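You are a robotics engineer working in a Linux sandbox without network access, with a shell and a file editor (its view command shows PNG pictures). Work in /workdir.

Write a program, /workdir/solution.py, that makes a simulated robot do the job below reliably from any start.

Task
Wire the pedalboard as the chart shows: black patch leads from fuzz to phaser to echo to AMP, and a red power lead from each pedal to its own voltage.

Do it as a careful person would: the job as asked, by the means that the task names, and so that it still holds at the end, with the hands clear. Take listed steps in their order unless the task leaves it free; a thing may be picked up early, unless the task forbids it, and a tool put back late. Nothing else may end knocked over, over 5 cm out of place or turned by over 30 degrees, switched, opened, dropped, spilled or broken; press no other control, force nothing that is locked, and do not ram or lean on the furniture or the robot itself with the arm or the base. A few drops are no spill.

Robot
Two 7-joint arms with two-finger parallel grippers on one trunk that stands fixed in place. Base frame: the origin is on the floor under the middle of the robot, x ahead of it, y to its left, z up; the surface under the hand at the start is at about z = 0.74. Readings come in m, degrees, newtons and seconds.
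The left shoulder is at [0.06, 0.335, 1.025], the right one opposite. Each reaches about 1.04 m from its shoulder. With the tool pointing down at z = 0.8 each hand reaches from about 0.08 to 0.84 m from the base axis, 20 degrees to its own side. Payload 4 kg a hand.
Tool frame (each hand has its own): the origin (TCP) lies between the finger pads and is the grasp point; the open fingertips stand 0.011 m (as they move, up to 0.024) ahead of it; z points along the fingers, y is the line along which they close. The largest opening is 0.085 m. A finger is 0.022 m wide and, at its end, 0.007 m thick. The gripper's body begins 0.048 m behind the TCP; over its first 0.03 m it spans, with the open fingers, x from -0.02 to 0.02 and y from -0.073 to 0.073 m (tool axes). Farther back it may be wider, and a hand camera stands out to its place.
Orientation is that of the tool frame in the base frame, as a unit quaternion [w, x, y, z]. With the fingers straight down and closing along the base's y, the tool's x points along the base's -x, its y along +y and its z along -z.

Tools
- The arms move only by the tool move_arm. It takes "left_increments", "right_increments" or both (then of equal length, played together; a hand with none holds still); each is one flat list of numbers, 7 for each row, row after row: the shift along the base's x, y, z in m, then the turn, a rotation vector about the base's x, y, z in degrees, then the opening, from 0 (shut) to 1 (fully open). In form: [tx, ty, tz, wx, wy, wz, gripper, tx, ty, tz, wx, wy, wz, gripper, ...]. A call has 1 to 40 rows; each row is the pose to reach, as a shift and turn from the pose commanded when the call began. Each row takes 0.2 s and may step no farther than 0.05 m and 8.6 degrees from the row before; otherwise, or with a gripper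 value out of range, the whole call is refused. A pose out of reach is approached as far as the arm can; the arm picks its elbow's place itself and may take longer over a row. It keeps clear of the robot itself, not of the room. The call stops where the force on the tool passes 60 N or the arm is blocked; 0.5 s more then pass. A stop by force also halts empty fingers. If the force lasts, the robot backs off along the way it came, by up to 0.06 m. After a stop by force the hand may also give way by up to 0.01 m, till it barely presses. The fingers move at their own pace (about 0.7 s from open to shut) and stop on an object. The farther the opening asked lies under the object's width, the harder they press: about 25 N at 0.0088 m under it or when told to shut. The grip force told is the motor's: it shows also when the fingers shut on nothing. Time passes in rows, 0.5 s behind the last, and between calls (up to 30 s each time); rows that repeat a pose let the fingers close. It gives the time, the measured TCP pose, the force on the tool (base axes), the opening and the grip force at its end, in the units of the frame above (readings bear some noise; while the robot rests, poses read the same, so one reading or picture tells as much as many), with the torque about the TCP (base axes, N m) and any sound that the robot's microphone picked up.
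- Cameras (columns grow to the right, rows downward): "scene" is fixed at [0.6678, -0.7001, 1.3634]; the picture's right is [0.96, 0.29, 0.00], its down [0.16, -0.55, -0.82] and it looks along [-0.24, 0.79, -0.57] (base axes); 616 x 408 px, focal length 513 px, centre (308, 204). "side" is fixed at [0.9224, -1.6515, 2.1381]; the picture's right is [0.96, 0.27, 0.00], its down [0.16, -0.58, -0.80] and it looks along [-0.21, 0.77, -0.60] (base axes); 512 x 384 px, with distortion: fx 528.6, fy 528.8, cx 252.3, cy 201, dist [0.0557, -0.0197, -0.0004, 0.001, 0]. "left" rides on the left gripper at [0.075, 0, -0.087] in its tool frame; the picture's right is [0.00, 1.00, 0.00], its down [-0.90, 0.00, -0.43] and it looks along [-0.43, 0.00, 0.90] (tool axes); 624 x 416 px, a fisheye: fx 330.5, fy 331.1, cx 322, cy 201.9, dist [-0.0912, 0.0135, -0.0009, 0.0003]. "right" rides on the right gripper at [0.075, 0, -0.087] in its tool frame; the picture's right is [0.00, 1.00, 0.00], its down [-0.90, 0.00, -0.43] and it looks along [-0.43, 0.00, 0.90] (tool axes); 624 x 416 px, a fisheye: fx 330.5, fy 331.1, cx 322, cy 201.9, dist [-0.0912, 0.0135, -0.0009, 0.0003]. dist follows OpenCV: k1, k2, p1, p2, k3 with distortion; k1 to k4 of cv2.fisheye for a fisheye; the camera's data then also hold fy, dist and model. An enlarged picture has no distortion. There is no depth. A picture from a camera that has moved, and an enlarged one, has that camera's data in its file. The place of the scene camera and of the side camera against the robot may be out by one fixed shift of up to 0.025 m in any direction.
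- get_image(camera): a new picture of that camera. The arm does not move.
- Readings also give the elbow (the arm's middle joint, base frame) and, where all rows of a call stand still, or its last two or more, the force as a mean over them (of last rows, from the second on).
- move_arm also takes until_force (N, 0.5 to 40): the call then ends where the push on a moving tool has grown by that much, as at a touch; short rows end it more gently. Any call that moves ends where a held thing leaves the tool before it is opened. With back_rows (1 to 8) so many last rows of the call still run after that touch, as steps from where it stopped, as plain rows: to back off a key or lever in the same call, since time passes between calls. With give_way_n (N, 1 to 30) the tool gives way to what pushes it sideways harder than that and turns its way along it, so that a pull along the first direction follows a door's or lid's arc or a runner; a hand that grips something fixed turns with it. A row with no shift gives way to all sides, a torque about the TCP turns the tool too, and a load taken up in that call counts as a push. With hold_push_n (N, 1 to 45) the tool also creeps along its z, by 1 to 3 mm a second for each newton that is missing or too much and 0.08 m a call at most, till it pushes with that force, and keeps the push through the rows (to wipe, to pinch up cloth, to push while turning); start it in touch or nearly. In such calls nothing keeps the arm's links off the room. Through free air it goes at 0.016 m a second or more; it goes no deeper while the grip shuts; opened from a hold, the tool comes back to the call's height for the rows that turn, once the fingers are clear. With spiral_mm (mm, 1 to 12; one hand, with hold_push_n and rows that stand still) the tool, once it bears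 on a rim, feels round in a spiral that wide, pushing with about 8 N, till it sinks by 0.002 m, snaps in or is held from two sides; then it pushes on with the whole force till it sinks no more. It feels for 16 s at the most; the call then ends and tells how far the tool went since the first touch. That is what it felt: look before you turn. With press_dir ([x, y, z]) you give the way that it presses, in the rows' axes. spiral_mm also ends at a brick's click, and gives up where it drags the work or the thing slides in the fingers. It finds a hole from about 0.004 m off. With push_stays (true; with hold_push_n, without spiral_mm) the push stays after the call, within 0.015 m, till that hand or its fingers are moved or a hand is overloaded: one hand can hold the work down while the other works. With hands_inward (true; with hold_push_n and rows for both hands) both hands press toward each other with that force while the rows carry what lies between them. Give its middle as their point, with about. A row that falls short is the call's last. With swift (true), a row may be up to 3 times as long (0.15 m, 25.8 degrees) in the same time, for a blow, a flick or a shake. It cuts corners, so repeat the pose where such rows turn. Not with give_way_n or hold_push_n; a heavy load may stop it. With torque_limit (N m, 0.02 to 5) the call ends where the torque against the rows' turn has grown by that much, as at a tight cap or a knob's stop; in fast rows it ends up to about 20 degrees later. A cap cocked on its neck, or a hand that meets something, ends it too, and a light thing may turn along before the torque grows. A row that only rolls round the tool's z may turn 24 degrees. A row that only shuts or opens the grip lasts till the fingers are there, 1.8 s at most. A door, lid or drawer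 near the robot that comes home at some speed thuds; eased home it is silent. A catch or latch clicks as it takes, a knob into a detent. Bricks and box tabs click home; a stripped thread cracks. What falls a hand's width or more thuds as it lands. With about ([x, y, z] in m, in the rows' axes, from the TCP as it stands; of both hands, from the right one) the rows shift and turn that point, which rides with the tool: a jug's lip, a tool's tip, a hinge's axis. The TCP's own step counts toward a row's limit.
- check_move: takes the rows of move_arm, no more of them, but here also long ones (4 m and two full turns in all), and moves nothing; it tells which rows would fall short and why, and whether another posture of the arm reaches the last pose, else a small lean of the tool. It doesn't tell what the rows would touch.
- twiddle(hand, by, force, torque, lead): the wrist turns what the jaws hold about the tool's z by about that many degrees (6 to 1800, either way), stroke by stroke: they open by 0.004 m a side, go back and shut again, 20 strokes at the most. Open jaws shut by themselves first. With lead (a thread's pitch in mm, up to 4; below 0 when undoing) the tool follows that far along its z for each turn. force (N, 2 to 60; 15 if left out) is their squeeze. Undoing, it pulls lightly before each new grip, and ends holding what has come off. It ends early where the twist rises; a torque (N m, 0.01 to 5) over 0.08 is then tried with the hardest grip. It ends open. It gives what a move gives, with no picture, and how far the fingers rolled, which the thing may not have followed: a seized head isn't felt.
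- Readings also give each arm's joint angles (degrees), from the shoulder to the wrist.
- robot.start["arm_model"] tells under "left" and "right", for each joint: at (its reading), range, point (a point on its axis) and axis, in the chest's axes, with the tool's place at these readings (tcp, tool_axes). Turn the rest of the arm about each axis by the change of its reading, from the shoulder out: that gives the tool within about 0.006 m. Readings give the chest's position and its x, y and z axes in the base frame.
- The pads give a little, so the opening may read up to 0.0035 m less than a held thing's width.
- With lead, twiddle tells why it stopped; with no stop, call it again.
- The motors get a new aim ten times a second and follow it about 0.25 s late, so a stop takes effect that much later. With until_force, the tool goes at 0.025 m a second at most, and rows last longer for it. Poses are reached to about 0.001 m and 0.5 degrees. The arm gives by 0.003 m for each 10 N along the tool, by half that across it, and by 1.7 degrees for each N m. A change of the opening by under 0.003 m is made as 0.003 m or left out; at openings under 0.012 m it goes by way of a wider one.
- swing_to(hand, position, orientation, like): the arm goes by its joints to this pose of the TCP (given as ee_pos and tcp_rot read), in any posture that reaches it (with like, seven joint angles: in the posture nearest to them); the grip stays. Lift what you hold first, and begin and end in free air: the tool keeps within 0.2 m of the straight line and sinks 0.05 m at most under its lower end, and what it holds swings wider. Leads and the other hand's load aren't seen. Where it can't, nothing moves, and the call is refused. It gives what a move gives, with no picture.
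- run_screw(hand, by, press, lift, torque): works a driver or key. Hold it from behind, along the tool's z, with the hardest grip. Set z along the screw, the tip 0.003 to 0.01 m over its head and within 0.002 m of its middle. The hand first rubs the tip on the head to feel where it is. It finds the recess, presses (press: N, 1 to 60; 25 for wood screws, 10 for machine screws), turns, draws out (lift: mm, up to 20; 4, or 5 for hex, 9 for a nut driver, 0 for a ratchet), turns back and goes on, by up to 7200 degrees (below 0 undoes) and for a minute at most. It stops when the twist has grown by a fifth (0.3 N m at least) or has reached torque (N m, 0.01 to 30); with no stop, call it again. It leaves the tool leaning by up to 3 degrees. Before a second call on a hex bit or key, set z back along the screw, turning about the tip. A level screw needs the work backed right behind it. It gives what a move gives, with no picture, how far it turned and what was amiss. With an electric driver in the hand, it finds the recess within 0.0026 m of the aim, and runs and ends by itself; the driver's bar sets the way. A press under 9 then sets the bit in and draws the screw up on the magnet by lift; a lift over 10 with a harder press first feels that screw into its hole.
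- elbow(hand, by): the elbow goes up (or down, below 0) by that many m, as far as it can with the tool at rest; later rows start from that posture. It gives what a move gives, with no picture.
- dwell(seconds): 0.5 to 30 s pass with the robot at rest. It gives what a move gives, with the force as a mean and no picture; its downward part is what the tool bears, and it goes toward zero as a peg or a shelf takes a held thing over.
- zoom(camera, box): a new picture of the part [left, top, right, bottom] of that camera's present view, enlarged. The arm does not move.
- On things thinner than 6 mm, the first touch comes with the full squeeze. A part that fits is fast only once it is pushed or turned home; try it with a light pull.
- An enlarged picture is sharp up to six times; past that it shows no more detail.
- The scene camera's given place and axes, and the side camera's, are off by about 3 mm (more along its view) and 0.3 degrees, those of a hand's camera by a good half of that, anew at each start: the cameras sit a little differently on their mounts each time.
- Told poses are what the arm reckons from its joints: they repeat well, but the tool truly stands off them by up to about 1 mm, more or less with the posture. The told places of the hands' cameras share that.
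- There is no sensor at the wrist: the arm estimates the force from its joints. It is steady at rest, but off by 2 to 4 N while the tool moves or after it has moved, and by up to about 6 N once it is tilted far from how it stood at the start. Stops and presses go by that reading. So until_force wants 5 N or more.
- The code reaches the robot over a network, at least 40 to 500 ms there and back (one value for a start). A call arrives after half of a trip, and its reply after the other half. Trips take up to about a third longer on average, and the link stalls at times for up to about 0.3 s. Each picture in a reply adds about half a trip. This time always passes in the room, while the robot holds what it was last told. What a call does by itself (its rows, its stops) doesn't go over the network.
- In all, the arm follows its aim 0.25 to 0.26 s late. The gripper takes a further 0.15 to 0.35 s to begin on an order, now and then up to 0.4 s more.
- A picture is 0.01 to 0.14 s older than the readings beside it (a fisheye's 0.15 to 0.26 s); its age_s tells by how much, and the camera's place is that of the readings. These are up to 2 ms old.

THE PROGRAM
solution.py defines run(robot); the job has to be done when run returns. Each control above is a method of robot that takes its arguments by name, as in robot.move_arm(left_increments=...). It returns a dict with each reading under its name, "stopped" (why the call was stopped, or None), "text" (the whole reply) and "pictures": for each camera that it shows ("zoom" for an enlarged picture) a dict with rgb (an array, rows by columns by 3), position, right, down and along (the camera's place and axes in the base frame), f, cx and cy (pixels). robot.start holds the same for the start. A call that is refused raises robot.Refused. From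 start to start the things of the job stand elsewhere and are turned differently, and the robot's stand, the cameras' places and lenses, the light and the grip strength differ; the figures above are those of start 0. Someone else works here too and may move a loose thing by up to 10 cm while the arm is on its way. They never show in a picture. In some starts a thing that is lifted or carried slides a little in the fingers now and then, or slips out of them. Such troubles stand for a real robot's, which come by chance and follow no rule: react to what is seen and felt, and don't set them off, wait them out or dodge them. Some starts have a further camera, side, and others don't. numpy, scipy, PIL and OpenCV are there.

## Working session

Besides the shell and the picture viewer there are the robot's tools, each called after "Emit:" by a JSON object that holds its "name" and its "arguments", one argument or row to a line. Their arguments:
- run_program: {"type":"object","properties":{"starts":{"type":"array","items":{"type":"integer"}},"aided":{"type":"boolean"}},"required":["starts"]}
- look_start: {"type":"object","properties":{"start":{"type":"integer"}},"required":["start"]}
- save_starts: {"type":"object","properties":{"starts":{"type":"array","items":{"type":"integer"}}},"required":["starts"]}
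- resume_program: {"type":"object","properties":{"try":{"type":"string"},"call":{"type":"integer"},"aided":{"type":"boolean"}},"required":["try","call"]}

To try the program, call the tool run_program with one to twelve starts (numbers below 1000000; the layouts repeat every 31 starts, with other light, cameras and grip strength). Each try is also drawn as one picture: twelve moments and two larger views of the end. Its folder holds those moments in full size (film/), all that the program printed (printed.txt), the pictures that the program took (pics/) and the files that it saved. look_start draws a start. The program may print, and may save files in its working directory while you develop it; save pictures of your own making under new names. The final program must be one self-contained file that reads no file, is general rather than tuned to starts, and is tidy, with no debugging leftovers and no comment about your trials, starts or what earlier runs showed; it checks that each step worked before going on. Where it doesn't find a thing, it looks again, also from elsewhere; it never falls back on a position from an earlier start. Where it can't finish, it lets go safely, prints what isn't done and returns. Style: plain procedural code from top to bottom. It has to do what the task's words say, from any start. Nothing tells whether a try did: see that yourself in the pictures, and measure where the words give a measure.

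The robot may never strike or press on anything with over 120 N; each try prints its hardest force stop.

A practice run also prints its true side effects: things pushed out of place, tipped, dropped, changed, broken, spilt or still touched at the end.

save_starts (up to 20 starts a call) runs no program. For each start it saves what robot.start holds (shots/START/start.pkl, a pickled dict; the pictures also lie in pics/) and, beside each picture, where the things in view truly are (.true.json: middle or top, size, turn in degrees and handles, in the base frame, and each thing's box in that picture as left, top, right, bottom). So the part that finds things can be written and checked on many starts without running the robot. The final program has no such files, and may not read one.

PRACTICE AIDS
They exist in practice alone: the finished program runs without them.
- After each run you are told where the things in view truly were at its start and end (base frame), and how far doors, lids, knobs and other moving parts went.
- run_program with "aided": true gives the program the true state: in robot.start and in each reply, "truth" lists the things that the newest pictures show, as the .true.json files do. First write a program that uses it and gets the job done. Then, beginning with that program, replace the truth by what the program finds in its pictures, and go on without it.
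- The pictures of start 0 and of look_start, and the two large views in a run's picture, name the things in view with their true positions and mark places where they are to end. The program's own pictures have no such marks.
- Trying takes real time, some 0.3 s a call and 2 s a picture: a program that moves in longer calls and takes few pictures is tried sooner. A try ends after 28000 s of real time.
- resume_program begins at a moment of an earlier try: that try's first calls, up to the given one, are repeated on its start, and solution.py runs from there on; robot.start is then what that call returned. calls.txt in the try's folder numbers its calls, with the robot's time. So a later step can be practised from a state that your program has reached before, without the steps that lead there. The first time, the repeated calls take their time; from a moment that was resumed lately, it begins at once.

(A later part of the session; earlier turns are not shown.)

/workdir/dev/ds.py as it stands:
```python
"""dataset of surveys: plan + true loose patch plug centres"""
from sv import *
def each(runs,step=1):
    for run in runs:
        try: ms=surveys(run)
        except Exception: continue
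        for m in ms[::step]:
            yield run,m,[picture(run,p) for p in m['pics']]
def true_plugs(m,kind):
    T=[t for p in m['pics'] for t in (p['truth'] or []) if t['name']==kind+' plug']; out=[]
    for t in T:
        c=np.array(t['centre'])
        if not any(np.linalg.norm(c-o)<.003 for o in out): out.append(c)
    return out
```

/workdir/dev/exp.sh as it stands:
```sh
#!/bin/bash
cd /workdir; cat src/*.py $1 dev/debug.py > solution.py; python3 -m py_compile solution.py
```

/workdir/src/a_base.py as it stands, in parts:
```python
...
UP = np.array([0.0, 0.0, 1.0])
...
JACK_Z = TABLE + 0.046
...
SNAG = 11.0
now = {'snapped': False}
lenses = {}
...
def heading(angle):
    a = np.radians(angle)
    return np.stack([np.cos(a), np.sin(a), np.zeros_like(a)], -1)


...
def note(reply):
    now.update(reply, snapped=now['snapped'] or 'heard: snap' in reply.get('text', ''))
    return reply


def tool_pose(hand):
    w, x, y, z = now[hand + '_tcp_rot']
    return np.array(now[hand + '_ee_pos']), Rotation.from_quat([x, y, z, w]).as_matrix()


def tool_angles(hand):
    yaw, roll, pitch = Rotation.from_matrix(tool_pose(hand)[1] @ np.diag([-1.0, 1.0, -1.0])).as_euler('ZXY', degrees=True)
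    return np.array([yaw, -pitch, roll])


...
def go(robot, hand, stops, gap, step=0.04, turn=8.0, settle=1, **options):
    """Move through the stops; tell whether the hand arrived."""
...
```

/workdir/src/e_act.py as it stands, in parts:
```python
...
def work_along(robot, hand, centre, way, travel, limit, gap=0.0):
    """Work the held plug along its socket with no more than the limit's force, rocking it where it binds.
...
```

```bash
cd /workdir; sed -n '140,146p' runs/019_start5/calls.txt | cut -c1-300; grep -n "^\[1[3-8][0-9]\]" runs/019_start5/log.txt | cut -d: -f2- | cut -c1-250 | grep -v "push aim" ; cd dev; cat an4.py; python3 an4.py 019_start5 019_start14 019_start7 019_start1 2>&1 | cut -c1-200 | head -70
```

```text
140 316.9 s zoom
141 318.3 s move_arm
142 319.3 s move_arm
143 320.3 s move_arm
144 321.2 s move_arm
145 322.2 s move_arm
146 323.0 s move_arm
[131] survey [ 0.4095  0.1422 47.0345] 0.52 289.4
[131] leads [(4.9, ['FUZZ OUT', 'PHASER IN']), (3.7, ['PHASER OUT', (307, 124, -63, 0.93)]), (1.3, [(144, 41, -88, 0.91), (146, 76, -87, 0.81)])] 49.6
[131] try right ECHO IN [307 124] (15, 0) 0 gap 0.024 retreat 0.0 0.0
[134] close look [2.2 1.4 0. ] 2.2 0.74 0.93
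[136] down [ 0.6 -0.1 -0. ] [1.2, 1.0, -0.8] None
[137] gap 0.0128 28.7 [0.5, 1.7, -1.0]
[139] carried True 0.0128 [0.5, 1.8, -1.9] [-16.4, 59.5, -52.2, 81.8, -130.8, -48.5, 2.4]
[140] socket ECHO IN 0.96 [ 0.  -1.1]
[163]    ! ['stopped in row 7 (right hand): the held thing left the tool; the commanded pose is now the measured one']
[163] BOOT
[181]    ! ["stopped in row 8 (right hand): the force on the tool changed by as much as was asked; the commanded pose now lies on the row's line, as far along as the tool got"]
[181] go failed right (array([ 0.6985, -0.1317,  0.8146]), array([46.7265, 14.5853, -6.3283])) [ 0.6907 -0.1404  0.8136] [-6.2, 59.0, -46.3, 74.7, -129.3, -50.0, -1.0] ["stopped in row 8 (right hand): the force on the tool changed by as much as was a
[182] PULL 0.03
[183]    ! ['stopped in row 2 (right hand): the held thing left the tool; the commanded pose is now the measured one']
[186] STUCK ECHO IN 386.3
[189] survey [ 0.4091  0.1422 47.1675] 0.49 388.5
[189] leads [(4.7, ['FUZZ OUT', 'PHASER IN']), (2.7, ['PHASER OUT', 'ECHO IN']), (1.2, [(147, 76, -83, 0.87), (145, 41, -88, 0.94)])] 50.0
[189] try right AMP [147  76] (29, 0) 0 gap 0.024 retreat 0.01 7.7
from ds import *
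S=lib()
for run in sys.argv[1:]:
    M=marks(run)['marks']; o=[];c=[]
    for m in M:
        T=m['pics'][0]['truth'] or []
        if m['tag']=='socket':
            p,R=m['pics'][0]['tool']; T=[t for t in T if t['name']==m['kind']+' plug']
            if not T: continue
            t=min(T,key=lambda t:np.linalg.norm(np.array(t['centre'])-p-R[:,2]*.018))
            if np.linalg.norm(np.array(t['centre'])-p)<.04: o.append('%s%.0f/%.0f'%(m['kind'][1],t['centre'][2]*1000-786,t['tilt']))
        if m['tag']=='close':
            k=m['plug']['kind']; T=[np.array(t['centre']) for t in T if t['name']==k+' plug']
            if not T: continue
            t=min(T,key=lambda t:np.linalg.norm(t-m['seen']['centre'])); off=.01 if k=='patch' else -.00025
            e=[((q['centre']+off*S.heading(q['yaw'])-t)@S.attitude(q['yaw'])*[-1000,1000,1])[:2] for q in (m['plug'],m['seen'])]
            if np.linalg.norm(e[1])<12: c.append('%s(%.0f,%.0f|%.0f,%.0f)'%(k[1],*e[0],*e[1]))
    print(run,' '.join(o)); print('   ',' '.join(c))
019_start5 a-1/90 a0/90 a-1/90 a-1/90 a-1/90 a-1/87 o-1/90 o-1/89 o-1/90
    a(-1,-1|0,2) a(1,-2|-0,2) a(1,-2|-1,2) a(1,-1|-1,1) a(1,0|-3,1) a(1,-0|8,3) a(1,-3|-1,1) a(-2,-2|2,-0) a(-4,-0|1,-2) a(-2,-0|2,-4) o(-1,0|1,-2) o(1,2|-1,-1) o(-2,0|0,-2)
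019_start14 a0/90 a-1/90 a-1/91 a0/91 a0/91 a0/90 a0/90 o0/90 o0/90 o-1/90 o-1/90
    a(-1,-3|-1,2) a(-1,-1|0,1) a(-1,-3|-1,2) a(-4,-2|-1,1) a(-1,-3|0,2) a(2,-0|-1,2) o(1,2|-1,0) o(3,1|-2,2) o(0,2|-2,2) o(1,-1|2,-1)
019_start7 a0/90 a0/90 a0/92 a-2/82 a0/90 a0/86 o0/90 o0/90 o0/90 o0/90
    a(1,0|2,2) a(1,1|2,3) a(1,2|2,1) a(-2,-3|0,1) a(-0,-1|3,1) a(0,-1|0,2) a(2,-1|2,0) a(-2,1|3,0) o(-1,-1|-0,2) o(-2,-1|1,2) o(0,-1|-1,2) o(-1,-1|0,2)
019_start1 a0/90 a-1/90 a0/90 a0/90 a0/90 a0/90 o0/92 o1/90 o0/91 o0/89 a0/85
    a(1,-1|-1,3) a(1,-2|2,0) a(1,-0|-1,1) a(1,0|2,1) a(-0,-1|-2,1) a(1,-0|1,0) o(-2,-1|0,-0) o(-3,0|0,0) o(-2,0|1,1) o(1,-0|3,0) a(-1,-3|3,1)
```

```bash
cd /workdir; cat > dev/e2.py <<'E'

def run(robot):
    global log
    note(robot.start); hand='right'; lenses[hand]={'fix':0}
    p0,R0=tool_pose(hand); yaw=tool_angles(hand)[0]; A=np.array([heading(yaw),heading(yaw+90),UP]).T; inward=A[:,0]
    print(p0,tool_angles(hand))
    def lg(*a):
        p,R=tool_pose(hand)
        if 'push' in str(a[0]): print(a[0][8:],'at',np.round((p-p0)@A*1000,1),'rot',np.round(Rotation.from_matrix(R@R0.T).as_rotvec(degrees=True)@A,1),'F',np.round(np.array(now['right_force'])@A,0),'T',np.round(np.array(now['right_wrist_torque'])@A,2),a[2],a[3])
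    log=lg
    centre=p0*[1,1,0]+JACK_Z*UP+0.046*inward
    go(robot,hand,[(p0+0.012*inward,tool_angles(hand))],0.0,step=0.01,until_force=SNAG)
    d=work_along(robot,hand,centre,inward,0.013,12.0)
    work_along(robot,hand,centre,inward,0.041-d,19.0)
E
dev/exp.sh dev/e2.py
```

```text
(no output)
```

Emit:
{"name": "resume_program", "arguments": {
  "try": "019_start5",
  "call": 140
}}

```text
start 5: the program ran to its end; ended at 347 s after 21 calls; force stops 0; side effects: ped board is still touched; ped patch0 a is still touched; picture: runs/020_start5/film.png
truly, at the start (base frame, m): patch lead middle [0.303, 0.006, 0.743]; patch plug middle [0.345, -0.095, 0.746], turned -148.0 degrees; patch plug middle [0.374, -0.076, 0.746], turned 43.0 degrees; patch lead middle [0.391, -0.053, 0.743]; patch plug middle [0.45, -0.146, 0.746], turned -131.0 degrees; patch plug middle [0.473, -0.12, 0.746], turned -132.0 degrees; patch lead middle [0.402, 0.061, 0.743]; patch plug middle [0.473, -0.02, 0.746], turned -129.0 degrees; patch plug middle [0.496, 0.007, 0.746], turned -130.0 degrees; power lead middle [0.582, -0.288, 0.743]; power plug middle [0.496, -0.239, 0.745], turned 50.0 degrees; power plug middle [0.519, -0.213, 0.745], turned 50.0 degrees; power lead middle [0.69, -0.278, 0.754]; power plug middle [0.631, -0.212, 0.745], turned 38.0 degrees; power plug middle [0.657, -0.191, 0.745], turned -142.0 degrees; power lead middle [0.653, -0.197, 0.743]
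truly, at the end (base frame, m): patch lead middle [0.555, -0.13, 0.774]; patch plug middle [0.69, -0.142, 0.785], turned 134.0 degrees; patch plug middle [0.543, 0.01, 0.786], turned 131.0 degrees; patch lead middle [0.395, 0.004, 0.771]; patch plug middle [0.494, 0.057, 0.786], turned 136.0 degrees; patch plug middle [0.455, 0.092, 0.786], turned 118.0 degrees; patch lead middle [0.402, 0.061, 0.743]; patch plug middle [0.473, -0.02, 0.746], turned -129.0 degrees; patch plug middle [0.496, 0.007, 0.746], turned -130.0 degrees; power lead middle [0.582, -0.29, 0.743]; power plug middle [0.496, -0.24, 0.745], turned 48.0 degrees; power plug middle [0.525, -0.209, 0.745], turned 43.0 degrees; power lead middle [0.69, -0.278, 0.754]; power plug middle [0.631, -0.212, 0.746], turned 38.0 degrees; power plug middle [0.657, -0.191, 0.745], turned -142.0 degrees; power lead middle [0.653, -0.197, 0.743]
[ 0.6562 -0.18    0.8067] [46.9056 14.8257 -0.1723]
aim 4.0 gone 3.5 F -0.4 at [16.3 -0.   0. ] rot [-0.1  0.  -0. ] F [ 2. -1. -1.] T [0.16 0.37 0.04] 0.0128 
aim 8.0 gone 7.6 F 1.2 at [20.4  0.1  0. ] rot [-0.  -0.   0.1] F [ 1. -1.  0.] T [0.02 0.31 0.27] 0.0128 
aim 12.0 gone 11.7 F 0.7 at [24.6  0.2 -0.1] rot [-0.1 -0.4  0.3] F [ 1. -0.  0.] T [-0.14  0.37 -0.03] 0.0128 
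aim 16.0 gone 13.2 F 4.1 at [26.   0.3 -0.2] rot [ 0.  -0.2  0.3] F [-2.  1.  2.] T [-0.1   0.24 -0.08] 0.0128 
aim 4.0 gone 0.6 F 4.9 at [26.6  0.1 -0.2] rot [ 0.1 -0.1  0.4] F [-3.  2.  2.] T [-0.14  0.39  0.06] 0.0128 
aim 8.0 gone 2.6 F 10.1 at [28.6  0.2  0. ] rot [0.  0.2 0.4] F [-9.  3.  2.] T [-0.03  0.43  0.1 ] 0.0128 
aim 10.0 gone 7.6 F 5.8 at [33.6  0.1  1.1] rot [-0.  -0.3  0.3] F [-4. -0. -0.] T [0.26 0.23 0.03] 0.0128 
aim 12.0 gone 7.8 F 8.3 at [33.8  0.1  1.1] rot [-0.  -0.   0.3] F [-7.  0.  0.] T [0.31 0.31 0.02] 0.0128 
aim 14.0 gone 7.9 F 12.1 at [33.9  0.1  1.1] rot [0.1 0.3 0.3] F [-11.   1.   2.] T [0.36 0.42 0.06] 0.0128 
aim 16.0 gone 10.1 F 12.6 at [36.1 -0.5  2.4] rot [0.1 0.4 0.4] F [-11.   3.   5.] T [-0.08  0.43  0.06] 0.0128 
aim 18.0 gone 11.6 F 13.3 at [37.6 -0.4  3. ] rot [0.1 0.5 0. ] F [-12.   5.   8.] T [-0.28  0.61 -0.11] 0.0128 
aim 20.0 gone 13.7 F 14.7 at [39.7 -0.4  4.1] rot [0.2 0.7 0.1] F [-13.   3.   8.] T [-0.01  0.58  0.02] 0.0124 
aim 22.0 gone 16.4 F 14.6 at [42.4 -0.3  5. ] rot [0.  0.6 0.1] F [-13.   5.  11.] T [-0.22  0.55  0.02] 0.0121 
aim 24.0 gone 24.1 F 5.1 at [50.   0.5 10.8] rot [-0.1 -0.6  0.1] F [-4.  3. 14.] T [-0.11  0.65 -0.13] 0.0 
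aim 26.0 gone 24.3 F 7.9 at [50.2  0.5 10.7] rot [-0.1 -0.5  0.1] F [-6.  4. 15.] T [-0.06  0.75 -0.13] 0.0 
aim 28.0 gone 26.2 F 8.8 at [52.1 -0.1 10.9] rot [-0.1 -0.5  0.1] F [-7.  4. 16.] T [-0.14  0.68 -0.02] 0.0 
aim 30.0 gone 26.2 F 13.2 at [52.2 -0.2 10.9] rot [-0.1 -0.2  0.1] F [-12.   5.  17.] T [-0.11  0.7   0.  ] 0.0 
aim 32.0 gone 26.4 F 17.3 at [52.3 -0.6 10.7] rot [0.1 0.3 0.2] F [-16.   5.  18.] T [-0.19  0.7  -0.26] 0.0 
aim 32.9 gone 26.4 F 2.0 at [52.4  1.2 11.9] rot [-6.2  0.5  0. ] F [-1. -0.  2.] T [ 0.19  0.52 -0.04] 0.0 
{} cpu 0
```

```bash
cd /workdir; wc src/*.py; cat src/a_base.py; cat dev/build.sh
```

```text
  242  1304 10311 src/a_base.py
   77   517  4087 src/b_board.py
  279  2024 15547 src/c_leads.py
  246  1853 13769 src/d_plan.py
  380  2453 19801 src/e_act.py
 1224  8151 63515 total
"""Wire the pedalboard: three black patch leads, then three red power leads."""
import itertools

import cv2
import numpy as np
from scipy import ndimage, optimize
from scipy.spatial.transform import Rotation

UP = np.array([0.0, 0.0, 1.0])
TABLE = 0.74
JACK_Z = TABLE + 0.046
BOX_Z = (TABLE + 0.030, TABLE + 0.070)

# The board's frame: u runs along the sockets from FUZZ IN, v points out of their face.
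PEDALS = (0.034, 0.154, 0.434)
SOCKETS = {
    'FUZZ 9V': 0.034, 'FUZZ OUT': 0.068,
    'PHASER IN': 0.120, 'PHASER 18V': 0.154, 'PHASER OUT': 0.188,
    'SUPPLY 9V': 0.243, 'SUPPLY 12V': 0.277, 'SUPPLY 18V': 0.311, 'AMP': 0.345,
    'ECHO IN': 0.400, 'ECHO 12V': 0.434, 'ECHO OUT': 0.468,
}
WIRING = {
    'patch': (('FUZZ OUT', 'PHASER IN'), ('PHASER OUT', 'ECHO IN'), ('ECHO OUT', 'AMP')),
    'power': (('FUZZ 9V', 'SUPPLY 9V'), ('PHASER 18V', 'SUPPLY 18V'), ('ECHO 12V', 'SUPPLY 12V')),
}

# A plug is placed by the middle of its 30 mm barrel; its cable begins TAIL behind that.
PLUGS = {'patch': {'radius': 0.0065, 'tip': 0.045, 'cable': 0.0045},
         'power': {'radius': 0.0055, 'tip': 0.0245, 'cable': 0.0032}}
BARREL, TAIL, CABLE = 0.015, 0.025, 0.30

SHOULDER = {'left': np.array([0.06, 0.335, 1.025]), 'right': np.array([0.06, -0.335, 1.025])}
PARKED = {'left': np.array([0.22, 0.62, 1.14]), 'right': np.array([0.30, -0.68, 1.14])}
UPPER_ARM, FOREARM, HAND = 0.421, 0.314, 0.3095
CAMERA = np.array([0.075, 0.0, -0.087])
OPENING, FINGERTIP = 0.085, 0.024
HOVER, CARRY, STAND_OFF = 0.065, 0.024, 0.017
SNAG = 11.0

now = {'snapped': False}
lenses = {}


# ---------------------------------------------------------------- geometry

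def heading(angle):
    a = np.radians(angle)
    return np.stack([np.cos(a), np.sin(a), np.zeros_like(a)], -1)


def bearing(d):
    return np.degrees(np.arctan2(d[..., 1], d[..., 0]))


def wrap(angle):
    return (angle + 180.0) % 360.0 - 180.0


def ramp(x, low, high):
    return np.clip((x - low) / (high - low), 0.0, 1.0)


def place(board, u, v, z):
    """Base-frame points for board coordinates; a board is (x, y, yaw)."""
    u, v, z = (np.asarray(a, float)[..., None] for a in (u, v, z))
    return np.array([board[0], board[1], 0.0]) + u * heading(board[2] - 90.0) - v * heading(board[2]) + z * UP


def on_board(board, points):
    d = np.asarray(points) - np.array([board[0], board[1], 0.0])
    return d @ heading(board[2] - 90.0), -d @ heading(board[2])


def attitude(yaw, pitch=0.0, roll=0.0):
    """Tool axes: fingers down, camera behind the heading, fingertips pitched ahead and rolled about it."""
    return Rotation.from_euler('ZXY', [yaw, roll, -pitch], degrees=True).as_matrix() @ np.diag([-1.0, 1.0, -1.0])


def project(picture, points):
    d = np.asarray(points, float) - np.asarray(picture['position'])
    x, y, z = (d @ np.asarray(picture[axis]) for axis in ('right', 'down', 'along'))
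    if picture.get('model') == 'fisheye':
        r = np.hypot(x, y) + 1e-12
        t = np.arctan2(r, z)
        scale = t * np.polyval([*picture['dist'][::-1], 1.0], t * t) / r
    else:
        scale = 1.0 / np.maximum(z, 1e-6)
        if picture.get('dist') is not None:
            k1, k2 = picture['dist'][:2]
            scale = scale * np.polyval([k2, k1, 1.0], np.minimum((x * x + y * y) * scale ** 2, 2.0))
    return np.stack([picture['f'] * x * scale + picture['cx'],
                     picture.get('fy', picture['f']) * y * scale + picture['cy']], -1)


def sample(picture, image, points, outside=0.0):
    """An image's values where a grid of points shows in the picture."""
    pixels = np.float32(np.clip(project(picture, points), -1e4, 1e4))
    return cv2.remap(image, pixels[..., 0], pixels[..., 1], cv2.INTER_LINEAR, borderValue=(outside,) * 4)


# ---------------------------------------------------------------- moving

def note(reply):
    now.update(reply, snapped=now['snapped'] or 'heard: snap' in reply.get('text', ''))
    return reply


def tool_pose(hand):
    w, x, y, z = now[hand + '_tcp_rot']
    return np.array(now[hand + '_ee_pos']), Rotation.from_quat([x, y, z, w]).as_matrix()


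def tool_angles(hand):
    yaw, roll, pitch = Rotation.from_matrix(tool_pose(hand)[1] @ np.diag([-1.0, 1.0, -1.0])).as_euler('ZXY', degrees=True)
    return np.array([yaw, -pitch, roll])


def reach_margin(hand, position, axes):
    """How far (m) the wrist is inside the arm's working range; negative outside it."""
    d = position - HAND * axes[:, 2] - SHOULDER[hand]
    span = np.linalg.norm(d)
    margin = min(0.728 - span, span - 0.248)
    if margin < 0:
        return margin
    lift = UP - d * d[2] / span ** 2
    bend = np.arccos((span ** 2 + FOREARM ** 2 - UPPER_ARM ** 2) / (2 * span * FOREARM))
    forearm = np.cos(bend) * d / span - np.sin(bend) * lift / np.linalg.norm(lift)
    return min(margin, 0.004 * (115.0 - np.degrees(np.arccos(np.clip(forearm @ axes[:, 2], -1, 1)))))


def middle_yaw(hand, position):
    return bearing(position - SHOULDER[hand]) + (20.0 if hand == 'right' else -20.0)


def wound_yaw(hand, position, yaw):
    """The yaw, counted so that turning to it keeps the last joint away from its stop."""
    middle = middle_yaw(hand, position)
    return middle + wrap(yaw - middle)


def rows_to(hand, poses, gap):
    position, axes = tool_pose(hand)
    rows = []
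    for p, angles in poses:
        turn = Rotation.from_matrix(attitude(*angles) @ axes.T).as_rotvec(degrees=True)
        rows += [*(p - position), *turn, min(gap / OPENING, 1.0)]
    return {hand + '_increments': [float(x) for x in rows]}


def route(hand, stops, step, turn):
    """Poses in small steps from where the hand is through the stops, each a position and three angles."""
    position, angles = tool_pose(hand)[0], tool_angles(hand)
    angles[0] = wound_yaw(hand, position, angles[0])
    poses = []
    for goal, goal_angles in stops:
        goal_angles = np.array([wound_yaw(hand, goal, goal_angles[0]), *goal_angles[1:]])
        count = int(max(np.linalg.norm(goal - position) / step, np.linalg.norm(goal_angles - angles) / turn)) + 1
        for t in np.arange(1, count + 1) / count:
            poses.append((position + t * (goal - position), angles + t * (goal_angles - angles)))
        position, angles = goal, goal_angles
    return poses


def go(robot, hand, stops, gap, step=0.04, turn=8.0, settle=1, **options):
    """Move through the stops; tell whether the hand arrived."""
    poses = route(hand, stops, step, turn)
    poses += poses[-1:] * settle
    for first in range(0, len(poses), 20):
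        part = poses[first:first + 20]
        reply = note(robot.move_arm(**rows_to(hand, part, gap), **options))
        if reply['stopped'] or np.linalg.norm(tool_pose(hand)[0] - part[-1][0]) > 0.006:
            log('go failed', hand, part[-1], tool_pose(hand)[0], now[hand + '_joint angles'], brief(reply))  #D
            return False
    return True


def nudge(robot, hand, shift, gap, rows=1, **options):
    """Shift the aim from where it was last commanded, as is needed in contact."""
    flat = [float(x) for k in range(1, rows + 1) for x in (*(shift * k / rows), 0, 0, 0, gap / OPENING)]
    return note(robot.move_arm(**{hand + '_increments': flat}, **options))


def can_follow(robot, hand, stops):
    poses = route(hand, stops, 0.12, 35.0)[:40]
    reply = robot.check_move(**rows_to(hand, poses, 0.03))
    if 'fall short' in reply['text']: log('check_move', reply['text'][:400])  #D
    return 'fall short' not in reply['text']


def flip_wrist(robot, hand):
    """Take the wrist's mirrored posture, in which it turns freely both ways from straight ahead."""
    outward = tool_pose(hand)[0] - SHOULDER[hand]
    raised = SHOULDER[hand] + 0.40 * heading(bearing(outward)) + 0.13 * UP
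    go(robot, hand, [(raised, (0, 0, 0))], 0.0, settle=0)
    side = np.sign(SHOULDER[hand][1])
    for x, y, swivel in ((0.46, 0.20, -55), (0.50, 0.22, -65), (0.44, 0.14, -45), (0.42, 0.24, -80)):
        pose = dict(hand=hand, position=[x, side * y, 1.15], orientation=[0, 0, 1, 0])
        for postures in (['mirrored'], ['plain', 'mirrored']):
            try:
                for posture in postures:
                    wrist = [-157, -90, -35] if posture == 'mirrored' else [23, 90, 145]
                    note(robot.swing_to(like=[-20, 25, swivel, 70] + wrist, **pose))
            except robot.Refused:
                log('swing refused', hand, x, postures)  #D
                continue
            if now[hand + '_joint angles'][5] < 0:
                return True
    return False


def mount(hand, picture):
    """A hand camera's place and axes in its tool frame."""
    position, axes = tool_pose(hand)
    found = {axis: np.asarray(picture[axis]) @ axes for axis in ('right', 'down', 'along')}
    return dict(picture, position=(picture['position'] - position) @ axes, fix=np.zeros(3), **found)


def zoom_on(robot, hand, points):
    """An enlarged picture of the part of the hand camera's view that holds the points."""
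    position, axes = tool_pose(hand)
    lens = lenses[hand]
    pixels = project(lens, (np.asarray(points) - position) @ axes)
    size = np.array(lens['rgb'].shape[1::-1])
    side = np.clip(np.ptp(pixels, axis=0).max(), 110, size.min())
    corner = np.clip((pixels.min(0) + pixels.max(0) - side) / 2, 0, size - side)
    picture = note(robot.zoom(camera=hand, box=[int(x) for x in (*corner, *(corner + side))]))['pictures']['zoom']
    return keep(dict(picture, position=picture['position'] + axes @ lens['fix']), hand)  #D
    return dict(picture, position=picture['position'] + axes @ lens['fix'])


def true_camera(robot, hand):
    """Correct the camera's place by where it sees the slit between the shut fingers."""
    position, axes = tool_pose(hand)
    z, y = np.mgrid[-0.03:0.03:0.0001, -0.012:0.012:0.0001]
    grid = position + np.dstack([np.full_like(z, 0.011), y, z]) @ axes.T
    picture = zoom_on(robot, hand, grid[::599, ::239].reshape(-1, 3))
    across = ndimage.gaussian_filter1d(sample(picture, np.float32(picture['rgb']).mean(2), grid)[280:440].mean(0), 4)
    slit = (np.minimum(np.roll(across, 22), np.roll(across, -22)) - across)[70:170]
    if slit.max() > 0.2 * across.max():
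        lenses[hand]['fix'][1] -= y[0, 70 + slit.argmax()]
    log('camera', hand, lenses[hand]['fix'], slit.max() / across.max())  #D

#!/bin/bash
# build.sh [final]
cd /workdir
if [ "$1" = final ]; then cat src/*.py | grep -v '#D$' > solution.py; else cat src/*.py dev/debug.py > solution.py; fi
python3 -m py_compile solution.py && wc -l solution.py
```

```bash
cd /workdir; cat src/d_plan.py
```

```text
# ---------------------------------------------------------------- choosing a grip

def beneath(points):
    return points * [1, 1, 0] + (TABLE + 0.005) * UP


def map_room(plan, leads, plugs):
    """Add to the plan how far each place is from the nearest cable or plug."""
    taken = np.uint8(np.maximum(plan['patch'], plan['power']) > 0.45)
    hanging = [lead['path'][k:k + 2] for lead in leads if lead['path'] is not None
               for k in np.flatnonzero(lead['path'][:-1, 2] > TABLE + 0.009)]
    for piece in hanging:
        paint(plan, taken, piece, 9, 0)
    for piece in hanging:
        paint(plan, taken, beneath(piece), 4, 1)
    for plug in plugs:
        shape = PLUGS[plug['kind']]
        paint(plan, taken, beneath(plug_line(plug, -0.010, 0.011)), int(2000 * shape['radius']) - 1, 1)
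        paint(plan, taken, beneath(plug_line(plug, BARREL, shape['tip'] - 0.002)), 5, 1)
    plan['room'] = np.float32(ndimage.distance_transform_edt(taken == 0) / 1000)


def map_overhead(plan, leads, sockets):
    """Add to the plan the points that a plug may lie under: cables, seated plugs and the board's front edge."""
    board = plan['frame']
    points = [lead['path'] for lead in leads if lead['path'] is not None]
    points += [place(board, SOCKETS[socket], np.arange(0.0, 0.045, 0.005), JACK_Z) for socket in sockets]
    plan['overhead'] = np.vstack(points + [place(board, np.arange(-0.03, 0.5, 0.005), 0.012, BOX_Z[0])])


def way_out(plan, plug):
    """How far the plug must be drawn back so that it lifts nothing with its front."""
    tip = PLUGS[plug['kind']]['tip']
    behind, across, _ = ((plan['overhead'] - plug['centre']) @ attitude(plug['yaw'])).T
    crossing = (abs(across) < 0.007) & (behind < 0.0) & (-behind < tip + 0.004)
    return np.max(tip + 0.012 + behind[crossing], initial=0.0)


def room_at(plan, points):
    return read(plan, 'room', beneath(points))


def finger_room(plan, position, axes, gap):
    """How far the nearest cable or plug is from the middle of either fingertip."""
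    x, y = np.meshgrid(np.linspace(-0.009, 0.009, 5), [-gap / 2 - 0.0035, gap / 2 + 0.0035])
    return room_at(plan, position + np.c_[x.ravel(), y.ravel(), np.full(10, FINGERTIP)] @ axes.T).min()


def hand_shape(gap):
    """Points on the outside of the gripper and its camera, in the tool frame."""
    z = np.linspace(FINGERTIP, -0.1, 22)
    levels = [-0.1, -0.068, -0.027, -0.013, FINGERTIP]
    x = np.interp(z, levels, [0.042, 0.022, 0.016, 0.012, 0.011])
    y = np.interp(z, levels, [0.045, 0.067, gap / 2 + 0.032, gap / 2 + 0.014, gap / 2 + 0.007])
    camera = [(a, b, c) for a, c in ((0.098, -0.072), (0.075, -0.082), (0.055, -0.09)) for b in (-0.025, 0, 0.025)]
    return np.vstack([np.c_[a * x, b * y, z] for a in (-1, 1) for b in (-1, 0, 1)] + [camera])


def board_room(job, position, axes, gap):
    """How far the hand, coming down from above, stays from the board, its knobs and the seated plugs."""
    solids = [(-0.03, 0.498, -0.12, 0.011, BOX_Z[0]), (-0.016, 0.484, -0.1, 0.0, BOX_Z[1]),
              (-0.005, 0.473, -0.1, -0.02, BOX_Z[1] + 0.017), (-0.1, 0.6, -0.4, -0.11, 1.06)]
    solids += [(SOCKETS[s] - 0.007, SOCKETS[s] + 0.007, 0.0, 0.042, JACK_Z + 0.007) for s in filled(job)]
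    points = position + hand_shape(gap) @ axes.T
    u, v = on_board(job['board'], points)
    u0, u1, v0, v1, top = np.array(solids).T[..., None]
    return np.max([u0 - u, u - u1, v0 - v, v - v1, points[:, 2] - top], axis=0).min()


def filled(job):
    return [socket for kind in PLUGS for sockets in job['seated'][kind] for socket in sockets]


def failures(job, point):
    return sum(np.linalg.norm(point - earlier) < 0.012 for earlier in job['failed'])


def grip_pose(point, angles, gap, ahead, floor):
    """Where the TCP stands to take a thing lying along the yaw, with the fingertips that far above the table."""
    axes = attitude(*angles)
    lowest = min((axes @ (x, y, FINGERTIP))[2] for x in (-0.011, 0.011) for y in (-gap / 2 - 0.007, gap / 2 + 0.007))
    upward = -attitude(angles[0], 0.0, angles[2])[:, 2]
    position = point + ahead * heading(angles[0])
    return position + upward * (TABLE + floor - lowest - position[2]) / upward[2]


def holding(held, centre, angles):
    """The stop at which a point held in the tool frame comes to a place."""
    return centre - attitude(*angles) @ held, tuple(angles)


def worst_reach(hand, stops):
    """The smallest reach margin along a way, also counting the room left in the wrist's last joint."""
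    margin = np.inf
    for (start, first), (end, last) in zip(stops, stops[1:]):
        first, last = (np.array([wound_yaw(hand, p, a[0]), *a[1:]]) for p, a in ((start, first), (end, last)))
        for t in np.linspace(0, 1, 2 + int(np.linalg.norm(end - start) / 0.05)):
            position, angles = start + t * (end - start), first + t * (last - first)
            twist = abs(angles[0] - middle_yaw(hand, position))
            margin = min(margin, reach_margin(hand, position, attitude(*angles)), 0.002 * (172.0 - twist))
            if margin < 0:
                return margin
    return margin


def socket_stop(board, grip, depth, rise=0.0):
    """The stop at which the held plug's tip is that deep in its socket."""
    centre = place(board, SOCKETS[grip['socket']], PLUGS[grip['kind']]['tip'] - depth, JACK_Z + rise)
    return holding(grip['held'], centre, (board[2], grip['angles'][1], grip['lean']))


def take_grip(grip, point, yaw):
    """The grip, set on a point of a lead that runs along the yaw."""
    angles = (yaw, *grip['angles'][1:])
    position = grip_pose(point, angles, grip['gap'], grip['ahead'], grip['floor'])
    return dict(grip, angles=angles, position=position, held=(point - position) @ attitude(*angles))


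def grip_stops(grip):
    return [(grip['position'] + HOVER * UP, grip['angles']), (grip['position'], grip['angles'])]


def carry_stops(board, grip):
    """From the table to just before the socket: drawn clear, lifted, across and down."""
    clear = grip['position'] - grip['retreat'] * heading(grip['angles'][0])
    return [(clear + 0.002 * UP, grip['angles']), (clear + (JACK_Z + CARRY - TABLE - 0.006) * UP, grip['angles']),
            socket_stop(board, grip, -STAND_OFF, CARRY), socket_stop(board, grip, -STAND_OFF)]


def fit_fingers(job, plan, grip, point, yaw):
    """The grip set on the point with the widest opening that has room, and a cost for its tightness; or None."""
    for play, tightness in ((0.011, 0.0), (0.0075, 1.0), (0.005, 2.5)):
        fitted = take_grip(dict(grip, gap=grip['width'] + play), point, yaw)
        axes = attitude(*fitted['angles'])
        room = finger_room(plan, fitted['position'], axes, fitted['gap'])
        if room > 0.0042 and board_room(job, fitted['position'], axes, fitted['gap']) > 0.003:
            return dict(fitted, cost=tightness + 2 * ramp(room, 0.007, 0.004))
    return None


def plugging_grips(job, plan, plug, socket):
    """The ways to take a plug so that it can go straight into the socket, each with a cost."""
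    shape, board, grips = PLUGS[plug['kind']], job['board'], []
    common = {'kind': plug['kind'], 'plug': plug, 'socket': socket, 'width': 2 * shape['radius'], 'floor': 0.0007,
              'retreat': way_out(plan, plug)}
    for pitch, roll, back in itertools.product((15, 8, 22, 0, 29, -6), (0, -5, 5), (0.0, 0.005)):
        front = FINGERTIP * np.sin(np.radians(pitch)) + 0.011 * np.cos(np.radians(pitch))
        grip = dict(common, angles=(0, pitch, roll), ahead=BARREL - 0.004 - front - back)
        grip = fit_fingers(job, plan, grip, plug['centre'], plug['yaw'])
        if not grip or board_room(job, carry_stops(board, dict(grip, lean=0))[0][0], attitude(*grip['angles']), grip['gap']) < 0.002:
            continue
        cost = grip['cost'] + 0.06 * abs(pitch - 15) + 0.3 * abs(roll) + 150 * back + 40 * grip['retreat']
        for hand in SHOULDER:
            for lean in (0, -12, 12):
                option = dict(grip, hand=hand, lean=lean)
                home = socket_stop(board, option, shape['tip'] - BARREL + 0.008)
                margin = worst_reach(hand, grip_stops(option) + carry_stops(board, option) + [home])
                if margin > 0.004:
                    extra = 0.1 * abs(lean) + 2.5 * ramp(margin, 0.035, 0.004) + (1.5 if hand == 'left' else 0)
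                    grips.append(dict(option, cost=cost + extra))
                if margin > 0.03:
                    break
    return grips


def turning(path):
    return wrap(np.diff(bearing(np.diff(path, axis=0)))).sum()


def mate_risk(job, lead, end, socket):
    """How likely plugging one end of a loose lead into the socket leaves the other end badly placed."""
    plug, mate = lead['ends'][end], lead['ends'][1 - end]
    if mate is None:
        return 6.0
    bend = turning(lead['path'] if end else lead['path'][::-1]) + wrap(job['board'][2] - plug['yaw'])
    span = np.linalg.norm(mate['centre'] - 0.055 * heading(mate['yaw']) - place(job['board'], SOCKETS[socket], 0.07, TABLE))
    near_edge = ramp(within(job['table'], mate['centre']), 0.06, 0.0)
    near_board = ramp(on_board(job['board'], mate['centre'])[1], 0.075, 0.05)
    return 2.0 * ramp(abs(bend), 120, 270) + 25 * max(0.0, span - 0.17) + 1.0 * near_edge + 2.0 * near_board


def lead_points(lead, end):
    """Places to take hold of a lead near one end: point, yaw toward that end, way on to the barrel, thickness."""
    plug, points = lead['ends'][end], []
    kind = next(e for e in lead['ends'] if e)['kind']
    if plug:
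        spots = [(-0.004, 2 * PLUGS[kind]['radius']), (-0.012, 2 * PLUGS[kind]['radius'])] + [(0.03, 0.0063)] * (kind == 'patch')
        points = [(plug['centre'] + s * heading(plug['yaw']), plug['yaw'], -s, width) for s, width in spots]
    path = lead['path'] if end == 0 else lead['path'][::-1]
    for k in range(3, len(path) - 3, 2):
        rest = TAIL + 0.005 * k
        if path[k, 2] < TABLE + 0.006 and abs(turning(path[k - 3:k + 4])) < 50 and rest < 0.24:
            points.append((path[k] * [1, 1, 0] + (TABLE + 0.002) * UP, bearing(path[k - 2] - path[k + 2]), rest, PLUGS[kind]['cable']))
    return points


def shifting_grips(job, plan, lead, end, leads):
    """The ways to take hold of a lead so as to lay one of its plugs somewhere better, each with a cost."""
    others = np.vstack([np.zeros((1, 3))] + [other['path'] for other in leads if other is not lead and other['path'] is not None])
    grips = []
    for point, yaw, rest, width in lead_points(lead, end):
        thick = width > 0.01
        if within(job['table'], point) < 0.006 or not thick and np.linalg.norm((others - point)[:, :2], axis=1).min() < 0.009:
            continue
        for turn, (pitch, roll) in itertools.product((0, 180), ((0, 0), (15, 0), (-15, 0), (30, 0), (0, 9), (0, -9), (0, 15), (0, -15))):
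            grip = {'angles': (0, pitch, roll), 'ahead': -FINGERTIP * np.sin(np.radians(pitch)), 'width': width, 'rest': rest, 'yaw': yaw,
                    'point': point, 'floor': 0.0005 if thick and not roll else -0.0007, 'hanging': lead['ends'][end] is None}
            grip = fit_fingers(job, plan, grip, point, yaw + turn) if thick or not roll else None
            for hand in SHOULDER if grip else ():
                margin = worst_reach(hand, grip_stops(grip))
                cost = grip['cost'] + 25 * abs(rest) + 0.03 * abs(pitch) + 0.08 * abs(roll) + 0.002 * turn + 2 * failures(job, point)
                if margin > 0.004:
                    grips.append(dict(grip, hand=hand, cost=cost + 1.5 * ramp(margin, 0.03, 0.004) + (0.7 if hand == 'left' else 0)))
    return grips


def lay_stops(job, plan, grip, anchor):
    """The stops that lay the gripped plug on a free part of the table, within reach of its cable's anchor."""
    board = job['board']
    u, v, turn = (g.ravel() for g in np.meshgrid(np.arange(0.04, 0.56, 0.015), np.arange(0.09, 0.25, 0.015), np.arange(-120, 121, 20)))
    centres, yaws = place(board, u, v, grip['point'][2]), grip['yaw'] + turn
    points = centres - grip['rest'] * heading(yaws)
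    along, across = (g.reshape(-1, 1, 1) for g in np.meshgrid((-0.03, -0.015, 0.0, 0.015, 0.035), (-0.012, 0.0, 0.012)))
    bed = centres + along * heading(yaws) + across * heading(yaws + 90.0)
    shift = points - grip['point']
    distance = np.linalg.norm(shift, axis=1)
    cost = 8 * ramp(room_at(plan, bed).min(0), 0.02, 0.0) + 8 * ramp(within(job['table'], bed).min(0), 0.05, 0.0)
    cost += 8 * ramp(np.minimum(on_board(board, bed)[1].min(0), on_board(board, points)[1]), 0.09, 0.05)
    cost += 8 * ramp(within(job['table'], points), 0.03, 0.0) + 3 * ramp(room_at(plan, points), 0.012, 0.0)
    cost += 15 * distance + 0.015 * abs(turn) + 6 * ramp(distance, 0.05, 0.02)
    cost += (10 + 300 * max(grip['rest'] - 0.03, 0)) * np.maximum(shift @ heading(grip['yaw']), 0)
    cost += 5 * ramp(np.linalg.norm((centres - SHOULDER['right'])[:, :2], axis=1), 0.30, 0.22)
    cost += 3 * ramp(abs(wrap(yaws - board[2])), 110, 170)
    if anchor is not None:
        cost += 300 * np.maximum(np.linalg.norm(points - 0.03 * heading(yaws) - anchor, axis=1) - (CABLE - 0.05 - grip['rest']), 0)
    lift = (0.05 + (0.5 * grip['rest'] if grip['hanging'] else 0.0)) * UP
    for i in np.argsort(cost)[:400]:
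        angles = (grip['angles'][0] + turn[i], *grip['angles'][1:])
        goal = holding(grip['held'], points[i] + 0.002 * UP, angles)[0]
        stops = [(grip['position'] + lift, grip['angles']), (goal + lift, angles), (goal, angles)]
        if board_room(job, goal, attitude(*angles), grip['gap']) > 0.004 and worst_reach(grip['hand'], stops) > 0.008:
            log('lay', np.round([u[i], v[i], turn[i], cost[i]], 3))  #D
            return stops
    return None
```

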